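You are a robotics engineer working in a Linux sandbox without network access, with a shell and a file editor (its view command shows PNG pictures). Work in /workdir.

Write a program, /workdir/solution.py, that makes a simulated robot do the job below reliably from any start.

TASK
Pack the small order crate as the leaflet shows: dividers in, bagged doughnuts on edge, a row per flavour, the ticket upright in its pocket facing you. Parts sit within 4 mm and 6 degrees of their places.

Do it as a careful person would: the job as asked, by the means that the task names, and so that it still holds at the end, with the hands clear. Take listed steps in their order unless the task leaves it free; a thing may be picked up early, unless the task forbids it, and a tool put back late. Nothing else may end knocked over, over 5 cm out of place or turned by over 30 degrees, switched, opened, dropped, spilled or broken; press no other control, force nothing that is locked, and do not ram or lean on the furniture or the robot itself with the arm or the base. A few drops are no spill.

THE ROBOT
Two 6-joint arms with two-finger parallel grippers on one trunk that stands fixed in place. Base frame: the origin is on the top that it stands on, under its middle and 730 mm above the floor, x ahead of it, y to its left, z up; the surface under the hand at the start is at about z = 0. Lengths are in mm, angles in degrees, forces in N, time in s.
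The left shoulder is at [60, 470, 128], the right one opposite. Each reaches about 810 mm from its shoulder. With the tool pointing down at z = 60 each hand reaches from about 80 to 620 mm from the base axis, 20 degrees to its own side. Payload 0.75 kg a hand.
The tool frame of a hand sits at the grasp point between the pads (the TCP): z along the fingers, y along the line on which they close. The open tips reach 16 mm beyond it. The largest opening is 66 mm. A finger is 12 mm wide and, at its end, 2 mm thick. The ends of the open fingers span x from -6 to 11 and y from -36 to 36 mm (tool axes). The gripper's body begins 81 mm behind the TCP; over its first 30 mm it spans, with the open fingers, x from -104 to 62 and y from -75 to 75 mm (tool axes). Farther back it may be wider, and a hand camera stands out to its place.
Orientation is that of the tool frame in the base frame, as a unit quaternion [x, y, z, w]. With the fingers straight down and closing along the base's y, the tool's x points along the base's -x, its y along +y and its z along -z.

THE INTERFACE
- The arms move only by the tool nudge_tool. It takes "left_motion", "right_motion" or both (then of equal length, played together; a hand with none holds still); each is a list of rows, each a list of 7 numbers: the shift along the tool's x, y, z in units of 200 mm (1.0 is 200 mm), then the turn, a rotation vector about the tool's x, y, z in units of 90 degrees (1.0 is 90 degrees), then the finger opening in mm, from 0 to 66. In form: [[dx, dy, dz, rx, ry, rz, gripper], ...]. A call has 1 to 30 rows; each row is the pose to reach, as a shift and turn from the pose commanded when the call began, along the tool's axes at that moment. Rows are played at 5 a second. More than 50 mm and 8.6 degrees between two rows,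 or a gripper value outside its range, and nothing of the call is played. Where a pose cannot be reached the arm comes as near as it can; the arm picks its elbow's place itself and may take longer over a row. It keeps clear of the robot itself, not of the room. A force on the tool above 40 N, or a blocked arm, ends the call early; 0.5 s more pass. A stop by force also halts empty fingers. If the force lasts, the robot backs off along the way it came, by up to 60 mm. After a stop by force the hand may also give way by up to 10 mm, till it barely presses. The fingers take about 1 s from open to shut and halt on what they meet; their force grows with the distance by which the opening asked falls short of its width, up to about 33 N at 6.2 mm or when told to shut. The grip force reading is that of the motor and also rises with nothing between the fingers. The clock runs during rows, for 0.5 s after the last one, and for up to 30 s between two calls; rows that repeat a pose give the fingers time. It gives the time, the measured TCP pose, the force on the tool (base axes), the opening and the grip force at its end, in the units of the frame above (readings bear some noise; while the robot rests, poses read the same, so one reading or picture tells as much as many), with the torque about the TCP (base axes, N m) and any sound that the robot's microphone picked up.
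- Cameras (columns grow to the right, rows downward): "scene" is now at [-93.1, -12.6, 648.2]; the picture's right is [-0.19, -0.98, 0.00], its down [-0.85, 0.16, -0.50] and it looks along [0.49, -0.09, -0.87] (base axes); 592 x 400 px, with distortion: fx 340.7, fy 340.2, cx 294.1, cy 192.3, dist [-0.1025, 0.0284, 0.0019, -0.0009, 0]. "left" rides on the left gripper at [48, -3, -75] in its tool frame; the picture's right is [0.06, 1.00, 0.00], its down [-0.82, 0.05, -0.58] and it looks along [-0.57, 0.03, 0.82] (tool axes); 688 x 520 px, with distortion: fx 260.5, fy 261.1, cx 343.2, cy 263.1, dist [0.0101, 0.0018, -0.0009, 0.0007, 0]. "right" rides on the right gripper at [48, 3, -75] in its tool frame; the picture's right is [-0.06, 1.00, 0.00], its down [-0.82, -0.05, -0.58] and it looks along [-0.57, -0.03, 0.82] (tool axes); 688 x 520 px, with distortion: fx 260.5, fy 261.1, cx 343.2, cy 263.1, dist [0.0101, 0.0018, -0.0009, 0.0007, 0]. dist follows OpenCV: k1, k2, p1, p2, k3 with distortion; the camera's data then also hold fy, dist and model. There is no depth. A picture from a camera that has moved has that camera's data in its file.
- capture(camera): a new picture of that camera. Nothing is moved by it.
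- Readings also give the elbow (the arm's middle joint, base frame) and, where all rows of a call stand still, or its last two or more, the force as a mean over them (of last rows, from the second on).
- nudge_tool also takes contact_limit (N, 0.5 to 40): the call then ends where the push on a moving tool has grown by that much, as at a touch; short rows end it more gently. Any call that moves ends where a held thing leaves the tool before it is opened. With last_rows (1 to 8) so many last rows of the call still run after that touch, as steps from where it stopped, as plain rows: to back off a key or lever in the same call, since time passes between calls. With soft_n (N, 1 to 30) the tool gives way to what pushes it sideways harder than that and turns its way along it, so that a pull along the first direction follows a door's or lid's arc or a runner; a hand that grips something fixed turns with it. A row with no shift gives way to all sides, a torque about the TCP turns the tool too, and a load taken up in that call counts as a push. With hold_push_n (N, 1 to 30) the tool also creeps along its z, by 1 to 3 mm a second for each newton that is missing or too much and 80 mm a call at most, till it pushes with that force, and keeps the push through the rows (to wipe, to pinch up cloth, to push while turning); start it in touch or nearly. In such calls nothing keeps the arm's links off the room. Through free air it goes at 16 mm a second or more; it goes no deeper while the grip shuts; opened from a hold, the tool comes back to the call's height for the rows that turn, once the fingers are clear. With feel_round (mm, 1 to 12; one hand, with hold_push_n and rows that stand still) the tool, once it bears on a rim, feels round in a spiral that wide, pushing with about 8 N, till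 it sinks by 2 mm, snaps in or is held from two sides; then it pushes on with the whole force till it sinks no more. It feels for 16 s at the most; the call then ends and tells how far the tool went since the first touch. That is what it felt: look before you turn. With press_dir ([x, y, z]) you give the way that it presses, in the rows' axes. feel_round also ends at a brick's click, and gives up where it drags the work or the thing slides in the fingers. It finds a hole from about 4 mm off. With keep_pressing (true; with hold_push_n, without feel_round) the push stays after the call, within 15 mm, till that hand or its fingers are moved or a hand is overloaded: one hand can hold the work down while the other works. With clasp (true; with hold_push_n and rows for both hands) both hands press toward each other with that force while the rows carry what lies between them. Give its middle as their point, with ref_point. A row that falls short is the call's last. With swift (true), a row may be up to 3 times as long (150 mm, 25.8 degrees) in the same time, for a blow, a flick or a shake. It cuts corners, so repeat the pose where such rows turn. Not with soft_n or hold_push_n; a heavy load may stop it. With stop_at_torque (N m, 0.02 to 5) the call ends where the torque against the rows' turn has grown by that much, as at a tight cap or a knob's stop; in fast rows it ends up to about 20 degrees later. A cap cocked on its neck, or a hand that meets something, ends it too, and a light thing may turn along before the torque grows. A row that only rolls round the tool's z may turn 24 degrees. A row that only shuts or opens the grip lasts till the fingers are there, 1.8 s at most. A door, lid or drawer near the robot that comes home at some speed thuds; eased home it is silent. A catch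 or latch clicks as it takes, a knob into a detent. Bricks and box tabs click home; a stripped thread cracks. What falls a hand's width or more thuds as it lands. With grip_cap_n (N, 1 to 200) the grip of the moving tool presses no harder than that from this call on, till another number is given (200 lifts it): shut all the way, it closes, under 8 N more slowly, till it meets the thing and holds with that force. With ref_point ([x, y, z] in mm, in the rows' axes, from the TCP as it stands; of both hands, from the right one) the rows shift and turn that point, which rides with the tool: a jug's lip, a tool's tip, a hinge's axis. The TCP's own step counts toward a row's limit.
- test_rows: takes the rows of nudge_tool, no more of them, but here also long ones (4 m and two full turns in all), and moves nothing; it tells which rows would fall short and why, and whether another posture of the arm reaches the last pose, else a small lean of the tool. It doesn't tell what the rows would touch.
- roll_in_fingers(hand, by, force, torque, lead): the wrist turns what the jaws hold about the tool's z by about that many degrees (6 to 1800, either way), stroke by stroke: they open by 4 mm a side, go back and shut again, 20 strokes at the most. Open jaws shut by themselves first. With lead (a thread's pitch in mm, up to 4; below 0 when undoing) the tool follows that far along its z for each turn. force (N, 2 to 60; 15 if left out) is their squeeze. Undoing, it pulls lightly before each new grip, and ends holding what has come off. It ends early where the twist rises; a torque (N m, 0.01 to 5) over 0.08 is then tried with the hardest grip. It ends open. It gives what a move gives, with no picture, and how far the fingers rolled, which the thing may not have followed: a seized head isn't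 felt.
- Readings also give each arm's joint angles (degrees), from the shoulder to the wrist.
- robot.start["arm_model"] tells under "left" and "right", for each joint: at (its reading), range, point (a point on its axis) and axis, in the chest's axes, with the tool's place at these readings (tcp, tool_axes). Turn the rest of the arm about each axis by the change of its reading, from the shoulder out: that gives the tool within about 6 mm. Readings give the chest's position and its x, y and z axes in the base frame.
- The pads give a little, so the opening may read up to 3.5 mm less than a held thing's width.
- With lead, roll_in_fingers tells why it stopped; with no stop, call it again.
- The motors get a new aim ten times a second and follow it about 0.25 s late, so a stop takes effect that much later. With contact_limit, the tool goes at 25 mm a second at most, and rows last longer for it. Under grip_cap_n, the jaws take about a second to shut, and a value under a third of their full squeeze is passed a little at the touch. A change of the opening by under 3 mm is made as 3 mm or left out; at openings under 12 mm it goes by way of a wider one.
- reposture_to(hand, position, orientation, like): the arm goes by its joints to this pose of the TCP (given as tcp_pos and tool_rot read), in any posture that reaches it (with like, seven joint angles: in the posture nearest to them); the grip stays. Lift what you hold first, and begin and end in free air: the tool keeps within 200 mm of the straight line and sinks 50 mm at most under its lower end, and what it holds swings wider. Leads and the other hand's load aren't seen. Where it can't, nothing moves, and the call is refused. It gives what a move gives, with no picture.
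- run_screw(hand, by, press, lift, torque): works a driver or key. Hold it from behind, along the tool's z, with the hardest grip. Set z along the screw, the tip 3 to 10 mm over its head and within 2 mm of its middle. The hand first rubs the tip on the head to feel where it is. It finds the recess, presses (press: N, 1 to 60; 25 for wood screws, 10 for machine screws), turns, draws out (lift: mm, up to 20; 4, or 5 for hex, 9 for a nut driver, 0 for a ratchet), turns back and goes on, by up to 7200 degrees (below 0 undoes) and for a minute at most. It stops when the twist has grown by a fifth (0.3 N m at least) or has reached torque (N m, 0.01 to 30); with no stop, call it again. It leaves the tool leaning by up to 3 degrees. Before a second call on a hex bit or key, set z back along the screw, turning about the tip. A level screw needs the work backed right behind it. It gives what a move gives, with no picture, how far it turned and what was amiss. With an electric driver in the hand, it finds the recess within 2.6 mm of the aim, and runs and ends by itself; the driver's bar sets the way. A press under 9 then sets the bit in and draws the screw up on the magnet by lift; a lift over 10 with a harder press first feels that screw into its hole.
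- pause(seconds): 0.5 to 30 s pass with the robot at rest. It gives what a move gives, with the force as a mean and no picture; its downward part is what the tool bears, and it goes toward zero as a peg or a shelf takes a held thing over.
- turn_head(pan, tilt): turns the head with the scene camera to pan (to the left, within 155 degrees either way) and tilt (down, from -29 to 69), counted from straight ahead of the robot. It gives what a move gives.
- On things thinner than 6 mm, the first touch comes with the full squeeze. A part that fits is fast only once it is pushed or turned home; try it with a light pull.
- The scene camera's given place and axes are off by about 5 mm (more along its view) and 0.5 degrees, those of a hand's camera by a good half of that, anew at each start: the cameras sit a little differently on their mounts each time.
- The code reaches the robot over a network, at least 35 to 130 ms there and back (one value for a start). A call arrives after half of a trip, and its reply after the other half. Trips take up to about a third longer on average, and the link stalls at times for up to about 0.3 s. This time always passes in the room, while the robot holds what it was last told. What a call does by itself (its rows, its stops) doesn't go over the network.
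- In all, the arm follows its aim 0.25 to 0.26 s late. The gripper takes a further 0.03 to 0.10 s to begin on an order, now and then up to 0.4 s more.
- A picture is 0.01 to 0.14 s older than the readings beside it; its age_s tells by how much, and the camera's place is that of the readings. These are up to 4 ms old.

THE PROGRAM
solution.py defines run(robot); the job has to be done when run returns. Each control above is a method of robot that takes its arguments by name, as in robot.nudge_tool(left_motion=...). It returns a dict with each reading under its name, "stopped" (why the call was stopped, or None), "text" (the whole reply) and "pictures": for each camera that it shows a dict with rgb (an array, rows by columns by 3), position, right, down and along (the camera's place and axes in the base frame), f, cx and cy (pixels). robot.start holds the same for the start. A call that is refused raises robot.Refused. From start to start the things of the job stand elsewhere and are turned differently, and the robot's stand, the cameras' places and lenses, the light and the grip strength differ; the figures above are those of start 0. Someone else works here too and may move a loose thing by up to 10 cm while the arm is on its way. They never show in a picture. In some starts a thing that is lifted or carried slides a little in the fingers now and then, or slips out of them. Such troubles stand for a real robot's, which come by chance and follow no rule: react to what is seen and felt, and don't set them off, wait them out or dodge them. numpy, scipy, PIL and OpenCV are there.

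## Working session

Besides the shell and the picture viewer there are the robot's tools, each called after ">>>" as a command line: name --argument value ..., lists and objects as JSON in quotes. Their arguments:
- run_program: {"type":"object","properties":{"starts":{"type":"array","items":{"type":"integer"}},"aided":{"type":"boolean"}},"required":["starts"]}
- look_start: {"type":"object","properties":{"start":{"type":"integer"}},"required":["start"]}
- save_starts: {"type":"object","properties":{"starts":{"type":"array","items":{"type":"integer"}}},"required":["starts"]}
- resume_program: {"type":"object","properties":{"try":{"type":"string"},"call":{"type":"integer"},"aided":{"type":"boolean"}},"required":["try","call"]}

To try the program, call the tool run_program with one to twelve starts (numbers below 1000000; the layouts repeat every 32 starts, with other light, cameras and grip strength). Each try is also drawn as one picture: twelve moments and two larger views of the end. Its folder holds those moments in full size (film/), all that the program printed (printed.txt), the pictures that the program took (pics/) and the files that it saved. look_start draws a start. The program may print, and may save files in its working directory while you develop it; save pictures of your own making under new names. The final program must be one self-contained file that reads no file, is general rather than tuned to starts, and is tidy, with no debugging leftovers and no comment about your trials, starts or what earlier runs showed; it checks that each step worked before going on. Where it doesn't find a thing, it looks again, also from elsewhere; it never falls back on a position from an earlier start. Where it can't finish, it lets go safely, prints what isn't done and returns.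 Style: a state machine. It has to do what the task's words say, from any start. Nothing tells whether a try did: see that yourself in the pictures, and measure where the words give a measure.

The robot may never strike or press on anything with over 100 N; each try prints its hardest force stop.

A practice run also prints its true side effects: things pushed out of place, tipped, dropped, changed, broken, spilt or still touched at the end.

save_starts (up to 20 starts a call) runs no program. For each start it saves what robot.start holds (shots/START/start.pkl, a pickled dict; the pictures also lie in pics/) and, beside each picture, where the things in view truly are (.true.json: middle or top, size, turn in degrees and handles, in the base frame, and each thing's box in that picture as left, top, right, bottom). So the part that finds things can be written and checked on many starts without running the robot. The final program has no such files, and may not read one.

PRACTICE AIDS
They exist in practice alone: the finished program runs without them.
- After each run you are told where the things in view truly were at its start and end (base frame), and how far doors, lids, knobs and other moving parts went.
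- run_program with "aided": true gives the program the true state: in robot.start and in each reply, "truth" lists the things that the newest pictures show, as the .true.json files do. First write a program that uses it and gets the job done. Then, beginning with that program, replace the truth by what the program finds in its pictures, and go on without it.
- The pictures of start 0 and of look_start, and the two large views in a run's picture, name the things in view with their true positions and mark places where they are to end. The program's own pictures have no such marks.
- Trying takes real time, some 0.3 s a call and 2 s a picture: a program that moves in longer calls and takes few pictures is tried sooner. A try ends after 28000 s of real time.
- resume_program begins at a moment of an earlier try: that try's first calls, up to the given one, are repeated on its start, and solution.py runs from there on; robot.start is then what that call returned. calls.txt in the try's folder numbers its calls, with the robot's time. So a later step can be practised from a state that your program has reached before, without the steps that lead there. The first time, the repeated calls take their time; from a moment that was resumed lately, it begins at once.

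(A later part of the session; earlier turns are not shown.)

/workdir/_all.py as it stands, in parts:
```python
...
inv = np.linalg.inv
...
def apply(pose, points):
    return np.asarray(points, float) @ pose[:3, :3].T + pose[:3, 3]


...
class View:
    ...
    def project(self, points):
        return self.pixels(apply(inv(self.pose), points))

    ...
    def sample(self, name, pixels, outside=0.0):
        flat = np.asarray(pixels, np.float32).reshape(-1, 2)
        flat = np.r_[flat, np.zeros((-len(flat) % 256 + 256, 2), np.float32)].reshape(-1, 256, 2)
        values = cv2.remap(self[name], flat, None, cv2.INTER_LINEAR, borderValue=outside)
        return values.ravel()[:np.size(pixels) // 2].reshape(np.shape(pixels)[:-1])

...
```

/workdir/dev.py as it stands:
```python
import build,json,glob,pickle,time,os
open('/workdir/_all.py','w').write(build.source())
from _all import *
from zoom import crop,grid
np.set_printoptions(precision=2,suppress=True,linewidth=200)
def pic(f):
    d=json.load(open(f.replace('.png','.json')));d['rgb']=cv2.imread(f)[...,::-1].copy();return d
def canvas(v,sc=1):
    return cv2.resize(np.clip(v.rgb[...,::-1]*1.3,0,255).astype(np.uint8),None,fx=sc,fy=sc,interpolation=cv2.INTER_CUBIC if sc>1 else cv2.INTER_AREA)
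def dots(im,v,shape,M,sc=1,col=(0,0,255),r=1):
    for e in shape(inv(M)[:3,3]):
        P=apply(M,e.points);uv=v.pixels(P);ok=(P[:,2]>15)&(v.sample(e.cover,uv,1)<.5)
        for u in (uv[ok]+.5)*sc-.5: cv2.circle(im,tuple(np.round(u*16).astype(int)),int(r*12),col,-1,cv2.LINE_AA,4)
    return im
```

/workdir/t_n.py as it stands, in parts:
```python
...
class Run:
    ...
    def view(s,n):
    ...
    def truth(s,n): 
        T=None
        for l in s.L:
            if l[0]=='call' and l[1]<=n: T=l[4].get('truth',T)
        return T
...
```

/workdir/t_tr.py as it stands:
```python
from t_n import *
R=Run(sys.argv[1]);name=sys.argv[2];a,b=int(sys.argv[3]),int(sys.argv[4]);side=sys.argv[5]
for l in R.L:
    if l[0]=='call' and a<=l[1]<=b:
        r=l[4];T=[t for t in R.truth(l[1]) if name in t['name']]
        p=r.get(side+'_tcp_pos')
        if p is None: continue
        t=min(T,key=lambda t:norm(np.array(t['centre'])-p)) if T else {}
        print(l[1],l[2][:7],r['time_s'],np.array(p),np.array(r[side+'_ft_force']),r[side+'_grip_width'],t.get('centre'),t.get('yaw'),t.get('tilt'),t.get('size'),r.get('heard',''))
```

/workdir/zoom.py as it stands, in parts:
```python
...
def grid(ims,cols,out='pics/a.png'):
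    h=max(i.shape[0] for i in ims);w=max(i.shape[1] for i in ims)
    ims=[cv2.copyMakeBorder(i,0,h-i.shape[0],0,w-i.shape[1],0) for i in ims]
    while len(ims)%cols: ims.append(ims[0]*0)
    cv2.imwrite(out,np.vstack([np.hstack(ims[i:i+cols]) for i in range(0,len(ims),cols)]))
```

```bash
cd /workdir
grep -n "" runs/026_start11/notes.txt | grep -n -A14 -B14 "TROUBLE grasp" | cut -c1-220 | head -60; grep -h -B1 -A3 "feet" runs/026_start*/notes.txt | grep -E "feet|held" | awk '/held/{h=$0} /feet/{if(h!="")print h; h=""}' | cut -c1-150 | head -30; grep -h "entered False\|seated False" runs/026_start*/notes.txt
```

```text
107-107:[207] grasp 40.6
108-108:[213] crate left 0.71 [ 0.5  0.4  0.3  0.  -0.   0.1]
109-109:[213] held 0.57 [-0.1  0.1  0. ] slid +0.5 [-0.2  0.3 -0. ] true-err [ 0.9  0.  -1.3 -0. ] tilt 1
110-110:[220] hover [-0.2  0.5 -1.8 -0.1  0.2 -0.3]
111-111:[221] feet [-13.3 -13.5]
112-112:[221] entered True [-0.2  0.4 62.3 -0.1  0.1 -0. ] w 40.6
113-113:[222] seated True [ 0.6  0.1  0.1 -0.  -0.1  0.2] w 40.6
114-114:[227] crate left 0.79 [ 0.3  0.1  0.6  0.  -0.  -0. ]
115-115:[227] check the near chocolate doughnut 0.44 score 0.41 [ 0.4  0.4 -1.1] true-err [ 1.1 -1.4 -0.3 -0. ] tilt 0
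116-116:[227] plan chocolate [206.5 329. ] left lean 20 True cost 0.3 the middle chocolate doughnut true-err [-2.2 -5.4  0.  -2.5] tilt 0
117-117:[230] part 0.62 score 0.55 [-0.9  8.9  0.   0.   0.   2.4] true-err [-2.7  3.5  0.  -0.1] tilt 0
118-118:[233] part 0.58 score 0.47 [ 0.7  0.2  0.   0.   0.  -0.4] true-err [-2.   3.7  0.  -0.5] tilt 0
119-119:[238] grasp 40.9
120-120:  reply nudge_tool {'stopped in row 7 (left hand)': 'the held thing left the tool; the commanded pose is now the measured one'}
121:121:[241] TROUBLE grasp: the left arm was stopped (stopped: stopped in row 7 (left hand): the held thing left the tool; the commanded pose is now the measured one)
122-122:[252] crate scene 0.51 [ 0.2 -0.5  0.2 -0.   0.  -0.1]
123-123:[252] map trays [array([329.3, 173.2]), array([ 393.8, -309.9])] 
124-124:      pineapple [ 326.9 -269. ] true-err [-2.8  4.3  0.  -4.2] tilt 0 
125-125:      pineapple [126.7 -86.1] true-err [-5.4  0.4  0.   1.2] tilt 0 
126-126:      pineapple [556.  258.3] true-err [1.  5.  0.  0.8] tilt 0 
127-127:      blueberry [331.9 130.5] true-err [479.   93.2   0.   -2.5] tilt 0 
128-128:      blueberry [ 448.9 -348.5] true-err [-5.4  1.4  0.   3. ] tilt 0 
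129-129:      ticket [342.3 317. ] true-err [3.  0.3 0.  1.7] tilt 0
130-130:[252] TROUBLE choose: no chocolate is in sight
131-131:[297] crate scene 0.51 [ 0.2 -0.2  0.1 -0.   0.  -0.1]
132-132:[297] map trays [array([329.1, 173.3]), array([ 393.9, -310.3])] 
133-133:      pineapple [ 326.8 -267.4] true-err [-1.1  4.3  0.  -3.8] tilt 0 
134-134:      pineapple [128.6 -86.3] true-err [-3.4  0.4  0.   3.2] tilt 0 
135-135:      pineapple [555.6 256.5] true-err [ 1.   6.8  0.  -1.2] tilt 0 
[66] held 0.40 [-0. -0.  0.] slid +10.3 [-0.3 -1.   0.4] true-err [ 0.6 -0.1 -0.8  0.1] tilt 0
[92] held 0.38 [ 0. -0.  0.] slid +10.4 [-0.4 -1.3  0.5] true-err [ 0.2  0.3 -0.1  0.1] tilt 0
[389] held 0.92 [ 1.2 -1.3 -1.1] slid +10.2 [ 1.2 -1.3 -1.1] true-err [ 0.3 -0.9 -0.1  0. ] tilt 0
[47] held 0.55 [ 0.1  0.3 -0.2] slid +0.9 [ 0.2 -0.1 -0.5] true-err [-0.7 -0.6 -1.1 -0.1] tilt 1
[74] held 0.55 [ 0.1 -0.1  0. ] slid +0.1 [ 0.3 -1.  -0.4] true-err [-0.1 -0.2 -2.4 -0. ] tilt 0
[47] held 0.51 [-0.  0.  0.] slid +0.6 [-0.1 -0.5  0.3] true-err [-0.2 -0.9 -1.7  0.2] tilt 1
[76] held 0.36 [ 0.  -0.1 -0.1] slid +3.0 [ 0.  -0.8  0.1] true-err [-0.  -0.5 -1.6  0.1] tilt 0
[386] held 0.59 [-0. -0.  0.] slid +1.8 [ 1.5 -0.3 -0.1] true-err [ 0.6  1.1 -0.4  0.1] tilt 0
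[45] held 0.58 [ 0.1  0.1 -0.1] slid +0.3 [ 0.2 -0.6 -0.6] true-err [-1.  -0.2 -2.  -0.1] tilt 0
[70] held 0.33 [ 0.  0. -0.] slid +5.4 [ 0.4 -0.2 -0.8] true-err [ 0.2 -0.2 -1.6 -0.1] tilt 0
[348] held 0.73 [ 1.7 -1.1  0.5] slid +9.8 [ 1.7 -1.1  0.5] true-err [-0.6  0.2 -0.2 -0.1] tilt 1
[70] held 0.54 [ 2.6 -0.   0.4] slid +5.9 [ 2.6 -0.   0.4] true-err [ 0.3  0.1 -0.3  0. ] tilt 0
[101] held 0.47 [-0.1 -0.3  0.1] slid +3.0 [ 0.2 -1.5 -0.7] true-err [ 0.8  0.  -1.2 -1.1] tilt 1
[394] held 0.66 [-0.1  0.  -0. ] slid +3.0 [ 4.1 -0.4  0.3] true-err [ 1.6  0.4 -0.6 -0.9] tilt 1
[68] held 0.74 [ 0.1 -0.1 -0.1] slid +0.9 [-0.1 -0.7  0.4] true-err [-0.6 -0.2  0.2  0. ] tilt 0
[95] held 0.65 [ 0.  -0.1 -0. ] slid +1.0 [-0.1 -0.8  0.4] true-err [ 0.5 -0.4 -0.7 -0.2] tilt 0
[372] held 0.89 [ 4.  -0.1 -4.1] slid +21.4 [ 4.  -0.1 -4.1] true-err [-0.9  0.2  0.8  0.1] tilt 0
```

```bash
cd /workdir && export OMP_NUM_THREADS=1 && python t_tr.py 026_start11 chocolate 228 246 left | cut -c1-200; echo; python t_tr.py 026_start10 chocolate 262 276 right | cut -c1-200
```

```text
228 nudge_t 496.4 [229.6 255.1 188.9] [ 2.1 -3.   0.9] 55.8 [201.0, 331.0, 36.0] -88.0 0 [72.0, 41.0, 72.0] 
229 nudge_t 498.4 [209.3 313.2 179.1] [ 1.  -2.7  0.4] 55.8 [201.0, 331.0, 36.0] -88.0 0 [72.0, 41.0, 72.0] 
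232 nudge_t 501.0 [200.2 320.  116.4] [0.8 0.3 2.1] 55.8 [201.0, 331.0, 36.0] -88.0 0 [72.0, 41.0, 72.0] 
234 nudge_t 503.1 [197.  325.7 112.5] [ 0.6 -2.6  0.1] 55.8 [201.0, 331.0, 36.0] -88.0 0 [72.0, 41.0, 72.0] 
235 nudge_t 504.7 [200.2 328.5  98.2] [-0.7 -0.4  2. ] 55.8 [201.0, 331.0, 36.0] -88.0 0 [72.0, 41.0, 72.0] 
236 nudge_t 507.1 [200.9 328.6  66.6] [ 0.1  0.3 -0.1] 55.8 [201.0, 331.0, 36.0] -88.0 0 [72.0, 41.0, 72.0] 
237 nudge_t 508.1 [200.6 328.6  66.5] [ 0.7 -0.1  0.1] 55.8 [201.0, 331.0, 36.0] -88.0 0 [72.0, 41.0, 72.0] 
238 nudge_t 510.1 [200.5 328.3  66.5] [-0.3  0.6  0.1] 40.9 [200.0, 331.0, 36.0] -88.0 0 [72.0, 41.0, 72.0] 
240 nudge_t 512.6 [200.5 329.1 100.6] [-0.3  0.2 -2.7] 40.9 [199.0, 331.0, 70.0] -88.0 0 [72.0, 41.0, 72.0] 
241 nudge_t 514.8 [199.  330.2 170.2] [-0.3 -0.7 -2. ] 31.0 [25.0, 125.0, 27.0] -90.0 72 [72.0, 41.0, 72.0] 
242 repostu 515.7 [198.8 330.4 170.5] [-0.7  0.1 -0.7] 19.1 [30.0, 114.0, 21.0] -102.0 90 [72.0, 41.0, 72.0] 
243 nudge_t 516.6 [199.  330.2 170.3] [-0.6  0.1 -0.1] 0.0 [30.0, 114.0, 21.0] -102.0 90 [72.0, 41.0, 72.0] 
244 nudge_t 518.4 [199.  330.2 170.2] [1.3 0.7 0.2] 55.4 [30.0, 114.0, 21.0] -102.0 90 [72.0, 41.0, 72.0] 
245 nudge_t 525.0 [401.6 466.1 331.7] [ 1.   0.1 -1.3] 55.4 [391.0, -54.0, 40.0] 90.0 0 [72.0, 41.0, 72.0] 
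246 nudge_t 526.1 [402.2 469.6 335.7] [-0.2 -0.1 -0.8] 55.4 [391.0, -54.0, 40.0] 90.0 0 [72.0, 41.0, 72.0] 

262 nudge_t 551.4 [ 220.3 -219.5  180.5] [2.3 2.9 1.1] 55.9 [244.0, -21.0, 40.0] -90.0 0 [72.0, 41.0, 72.0] 
265 nudge_t 553.8 [ 219.7 -222.4  121. ] [0.9 0.1 1.4] 55.9 [244.0, -21.0, 40.0] -90.0 0 [72.0, 41.0, 72.0] 
267 nudge_t 555.7 [ 225.3 -225.   114.3] [0.4 0.2 1.5] 55.9 [244.0, -21.0, 40.0] -90.0 0 [72.0, 41.0, 72.0] 
268 nudge_t 557.4 [ 219.6 -221.6  100.3] [-0.9  0.   2.1] 55.9 [244.0, -21.0, 40.0] -90.0 0 [72.0, 41.0, 72.0] 
269 nudge_t 559.8 [ 220.1 -222.8   70.4] [0.3 1.2 2.5] 55.9 [244.0, -21.0, 40.0] -90.0 0 [72.0, 41.0, 72.0] 
270 nudge_t 560.6 [ 220.2 -223.1   69.7] [ 0.2 -0.2 -0.4] 55.9 [244.0, -21.0, 40.0] -90.0 0 [72.0, 41.0, 72.0] 
271 nudge_t 562.7 [ 220.4 -223.1   69.9] [ 0.8 -0.2  1.1] 40.9 [244.0, -21.0, 40.0] -90.0 0 [72.0, 41.0, 72.0] 
273 nudge_t 564.7 [ 219.6 -223.5   96.2] [ 0.6  0.  -2.5] 27.9 [244.0, -21.0, 40.0] -90.0 0 [72.0, 41.0, 72.0] 
274 repostu 565.5 [ 219.7 -223.4   96.6] [-0.8 -0.1 -1. ] 16.0 [244.0, -21.0, 40.0] -90.0 0 [72.0, 41.0, 72.0] 
275 nudge_t 566.4 [ 219.5 -223.3   96.6] [-0.5  0.1 -0.4] 0.0 [244.0, -21.0, 40.0] -90.0 0 [72.0, 41.0, 72.0] 
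276 nudge_t 568.2 [ 219.1 -222.8   97. ] [ 0.  -0.4 -0.9] 55.6 [244.0, -21.0, 40.0] -90.0 0 [72.0, 41.0, 72.0] 
```

```bash
cd /workdir && export OMP_NUM_THREADS=1 && python - <<'E'
from t_n import *
ims=[]
for run in ('020','022','023','025','019','026_start11','016_start9'):
    R=Run(run)
    k=0
    for n in sorted(R.files):
        T=[t for t in (R.truth(n) or []) if 'doughnut' in t['name'] and t['tilt']>45]
        if not T: continue
        c,f=R.files[n];v=R.view(n);t=T[0]
        uv=v.project(np.array([t['centre']]))[0];d=apply(inv(v.pose),t['centre'])[2]
        if d<30 or not (20<uv[0]<v.size[0]-20 and 20<uv[1]<v.size[1]-20): continue
        if v.sample('robot',uv[None])[0]>.5 and c!='scene' and d>200: continue
        r=int(60*v.focal[0]/d)
        im=cv2.getRectSubPix(canvas(v),(2*r,2*r),(float(uv[0]),float(uv[1])))
        im=cv2.resize(im,(240,240),interpolation=cv2.INTER_CUBIC);cv2.putText(im,f'{run[:3]}:{n} {c}',(3,14),0,.45,(0,255,255),1)
        ims.append(im);k+=1
        if k>=(5 if len(run)>3 else 3):break
grid(ims,6)
E
```

```text
(no output)
```

View /workdir/pics/a.png

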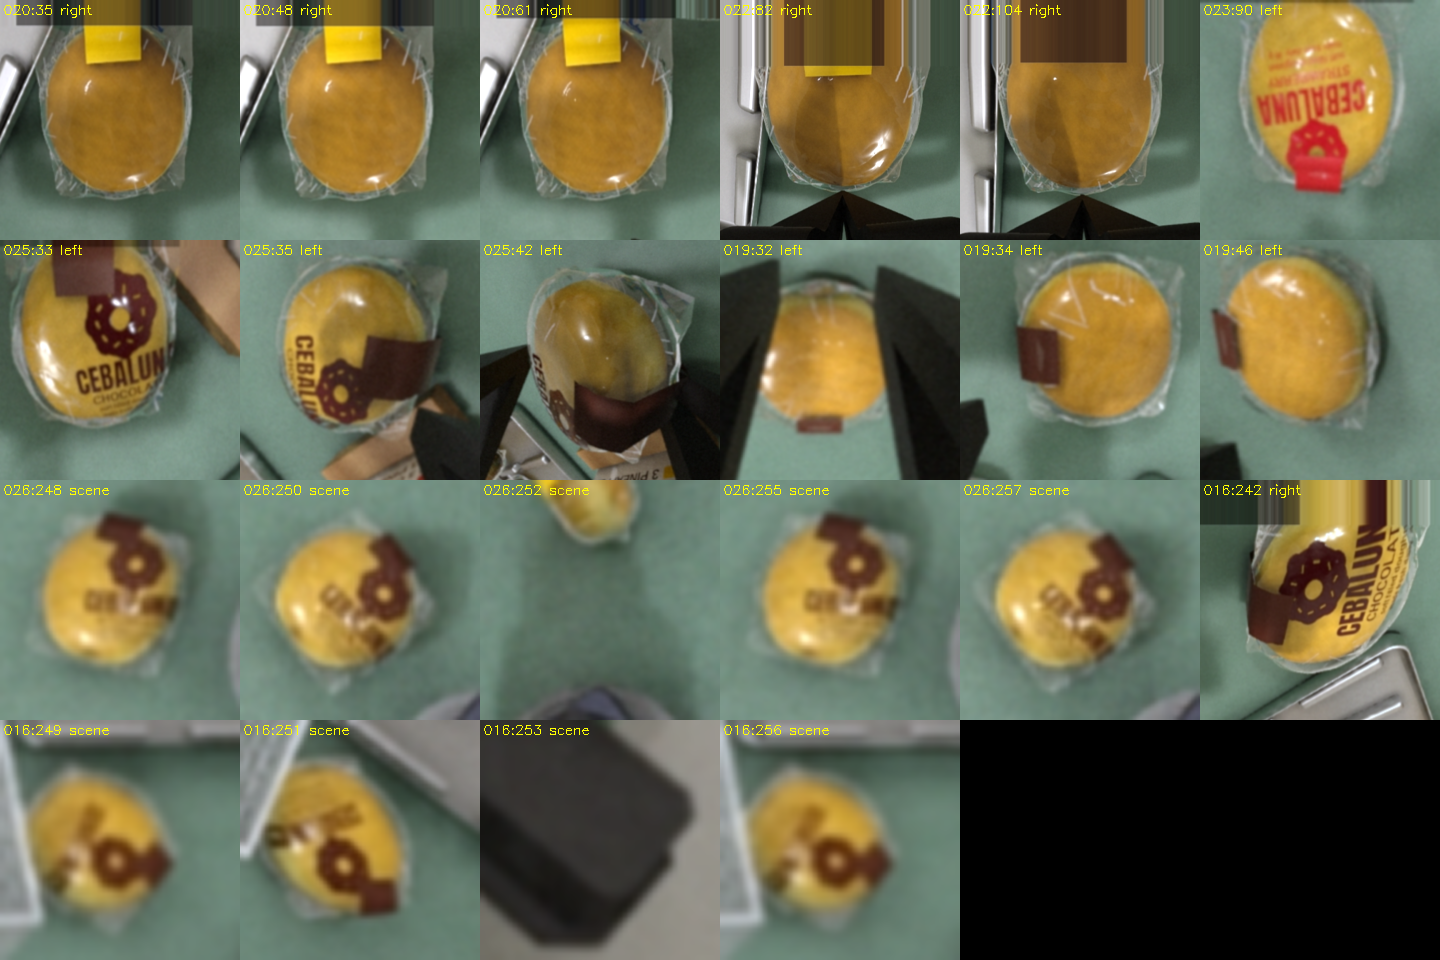

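```bash
cd /workdir && ls && wc -l parts/*.py && cat build.py && cat parts/p1_geometry.py parts/p2_kinematics.py
```

```text
__pycache__
_all.py
build.py
cal.pkl
campose.pkl
cfit.py
cfit2.py
cfit3.py
cfit4.py
dev.py
devlib.py
dn.pkl
fr.py
geo.py
kin.py
lay.py
mont.py
parts
pics
plotlay.py
poses0.pkl
poses1.pkl
poses2.pkl
rep.py
runs
shots
solution.py
start0
sub.py
t_arm.py
t_cal.py
t_cal2.py
t_cal3.py
t_crate.py
t_dn0.py
t_dn1.py
t_dn2.py
t_dn3.py
t_dn4.py
t_dn5.py
t_dv0.py
t_ekf.py
t_fing.py
t_fr.py
t_glob.py
t_gr.py
t_h2.py
t_held.py
t_n.py
t_o.py
t_pics.py
t_plan.py
t_probe.py
t_rep.py
t_room.py
t_scene.py
t_scene2.py
t_seat.py
t_slide.py
t_tk.py
t_top.py
t_tr.py
t_wall.py
t_wide.py
t_wide2.py
topv.py
tri.py
world.pkl
x_arm.py
x_dev.py
x_flat.py
x_flat_pinch.py
x_probe.py
zoom.py
   92 parts/p1_geometry.py
  109 parts/p2_kinematics.py
  230 parts/p3_vision.py
  148 parts/p4_shapes.py
  146 parts/p5_search.py
  294 parts/p6_plan.py
  151 parts/p7_arm.py
  486 parts/p8_job.py
 1656 total
import glob,sys
def source(skip=()):
    return ''.join(open(f).read() for f in sorted(glob.glob('/workdir/parts/p*.py')) if not any(k in f for k in skip))
if __name__=='__main__':
    s=source()+''.join(open(f).read() for f in sys.argv[1:])
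    open('/workdir/solution.py','w').write(s.rstrip()+'\n')
"""Packs the small order crate: dividers, three rows of doughnuts, the ticket.

Lengths are in mm and angles in degrees. A pose is a 4x4 matrix, and a small change of
a pose is a 6-vector (shift, rotation vector) in the axes of that pose.
"""
from collections import Counter, namedtuple
from contextlib import suppress
from functools import cached_property
from itertools import product

import cv2
import numpy as np
from scipy.optimize import linear_sum_assignment
from scipy.spatial.transform import Rotation

# ---------------------------------------------------------------------------- geometry

X, Y, Z = np.eye(3)
RAD = np.pi / 180
inv = np.linalg.inv
norm = np.linalg.norm


def frame(position=(0, 0, 0), axes=np.eye(3)):
    pose = np.eye(4)
    pose[:3, :3], pose[:3, 3] = axes, position
    return pose


def shift(x=0.0, y=0.0, z=0.0):
    return frame((x, y, z))


def turn(axis, angle):
    """A turn about the x (0), y (1) or z (2) axis."""
    pose = np.eye(4)
    i, j = (axis + 1) % 3, (axis + 2) % 3
    pose[i, i] = pose[j, j] = np.cos(angle * RAD)
    pose[j, i] = np.sin(angle * RAD)
    pose[i, j] = -pose[j, i]
    return pose


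def standing(x, y, z, yaw):
    return shift(x, y, z) @ turn(2, yaw)


def yaw_of(pose):
    return np.arctan2(pose[1, 0], pose[0, 0]) / RAD


def wrap(angle, period=360):
    return (angle + period / 2) % period - period / 2


def apply(pose, points):
    return np.asarray(points, float) @ pose[:3, :3].T + pose[:3, 3]


def moved(change):
    return frame(change[:3], cv2.Rodrigues(np.asarray(change[3:], float) * RAD)[0])


def change_of(pose):
    return np.r_[pose[:3, 3], Rotation.from_matrix(pose[:3, :3]).as_rotvec(degrees=True)]


def between(a, b):
    return change_of(inv(a) @ b)


def carry(pose):
    """The matrix that takes small changes from the axes of `pose` to those it is given in."""
    axes, matrix = pose[:3, :3], np.zeros((6, 6))
    matrix[:3, :3] = matrix[3:, 3:] = axes
    matrix[:3, 3:] = np.cross(pose[:3, 3], axes.T).T * RAD
    return matrix


def spread(*sigmas):
    return np.diag(np.square(sigmas, dtype=float))


def ramp(value, low, high):
    """0 at `low`, 1 at `high`, clipped beyond."""
    return np.clip((value - low) / (high - low), 0, 1)


def unit(vectors):
    return vectors / (norm(vectors, axis=-1, keepdims=True) + 1e-9)


# ---------------------------------------------------------------------------- the arms' geometry

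SIDES = ("left", "right")
SHOULDERS = {"left": np.array([60.0, 470, 128]), "right": np.array([60.0, -470, 128])}
UPPER_ARM, FOREARM, HAND = np.array([59.55, 0, 300]), 300.0, 199.7
JOINT_LOW = np.array([-170, -99, 20, -170, 12, -170])
JOINT_HIGH = np.array([170, 66, 172, 170, 122, 170])
DOWN = turn(1, 180)


def links(side, joints):
    """The frames of the shoulder, the elbow, the wrist and the tool."""
    shoulder = frame(SHOULDERS[side]) @ turn(2, joints[0]) @ turn(1, joints[1])
    elbow = shoulder @ frame(UPPER_ARM) @ turn(1, joints[2])
    wrist = elbow @ shift(z=FOREARM) @ turn(2, joints[3]) @ turn(1, joints[4])
    return shoulder, elbow, wrist, wrist @ turn(2, joints[5]) @ shift(z=HAND)


def tool_at(side, joints):
    return links(side, joints)[-1]


def joints_at(side, tool):
    """The elbow-up posture for a pose of the tool; the arm is stretched where that is too far."""
    wrist = tool[:3, 3] - HAND * tool[:3, 2] - SHOULDERS[side]
    upper, kink = norm(UPPER_ARM), np.arctan2(UPPER_ARM[0], UPPER_ARM[2])
    bend = np.arccos(np.clip((wrist @ wrist - upper ** 2 - FOREARM ** 2) / (2 * upper * FOREARM), -1, 1))
    lean = np.arctan2(norm(wrist[:2]), wrist[2]) - np.arctan2(FOREARM * np.sin(bend), upper + FOREARM * np.cos(bend))
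    waist, shoulder, elbow = np.array([np.arctan2(wrist[1], wrist[0]), lean - kink, bend + kink]) / RAD
    rest = (turn(2, waist) @ turn(1, shoulder + elbow)).T @ tool
    hand = np.arctan2(rest[1, 2], rest[0, 2]), np.arccos(np.clip(rest[2, 2], -1, 1)), np.arctan2(rest[2, 1], -rest[2, 0])
    return np.r_[waist, shoulder, elbow, np.array(hand) / RAD]


def within_limits(joints):
    return bool(((joints > JOINT_LOW) & (joints < JOINT_HIGH)).all())


def reading_of(reply, side):
    return frame(reply[f"{side}_tcp_pos"], Rotation.from_quat(reply[f"{side}_tool_rot"]).as_matrix())


class Calibration:
    """A Kalman filter over what the readings leave out, and over the crate's place.

    For each arm it holds the error of its foot, of its joints' zeros and of its camera's mount,
    and for the head that of its camera's mount.
    """
    ARM = [1.5, 1.5, 1.5, 0.35, 0.35, 0.1, 1.2, 0.5, 0.7, 3.0, 1.0, 2.5, 2.0, 2.3, 3.3, 0.2, 0.2, 0.2]
    FOOT, ZEROS, MOUNT = slice(0, 6), slice(6, 12), slice(12, 18)
    HEAD, CRATE = slice(36, 42), slice(42, 45)
    UNMODELLED = spread(0.6, 0.6, 0.6, 0.13, 0.13, 0.13)

    def __init__(self, mounts):
        self.mounts = mounts
        self.state = np.zeros(45)
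        self.doubt = spread(*self.ARM, *self.ARM, 3.5, 3.5, 7, 0.55, 0.55, 0.5, 1, 1, 1)

    def part(self, side, which):
        return self.state[18 * SIDES.index(side):][which]

    def tool(self, side, joints):
        return moved(self.part(side, self.FOOT)) @ tool_at(side, joints + self.part(side, self.ZEROS))

    def joints(self, side, tool):
        return joints_at(side, inv(moved(self.part(side, self.FOOT))) @ tool) - self.part(side, self.ZEROS)

    def mount(self, side):
        return self.mounts[side] @ moved(self.part(side, self.MOUNT))

    def camera(self, view):
        if view.camera == "scene":
            return view.stated @ moved(self.state[self.HEAD])
        joints = joints_at(view.camera, view.stated @ inv(self.mounts[view.camera]))
        return self.tool(view.camera, joints) @ self.mount(view.camera)

    def correct(self, view):
        view.pose, view.doubt, _ = self.expect(lambda: self.camera(view), self.UNMODELLED)
        return view

    def crate(self):
        x, y, yaw = self.state[self.CRATE]
        return standing(x, y, 0, yaw)

    def set_crate(self, pose, sigma, sigma_yaw):
        self.state[self.CRATE] = *pose[:2, 3], yaw_of(pose)
        self.doubt[self.CRATE, :] = self.doubt[:, self.CRATE] = 0
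        self.loosen_crate(sigma, sigma_yaw)

    def loosen_crate(self, sigma, sigma_yaw):
        self.doubt[self.CRATE, self.CRATE] += spread(sigma, sigma, sigma_yaw)

    def expect(self, model, noise):
        """The pose that `model` gives for the present state, its doubt, and its slopes over the state."""
        pose, slopes = model(), np.zeros((6, len(self.state)))
        for k in range(len(self.state)):
            self.state[k] += 0.01
            slopes[:, k] = between(pose, model()) / 0.01
            self.state[k] -= 0.01
        return pose, slopes @ self.doubt @ slopes.T + noise, slopes

    def learn(self, expected, seen):
        """Takes in a fit that began from what `expect` gave."""
        pose, doubt, slopes = expected
        gain = self.doubt @ slopes.T @ inv(doubt)
        self.state += gain @ between(pose, seen.pose)
        self.doubt -= gain @ (doubt - seen.doubt) @ gain.T
```

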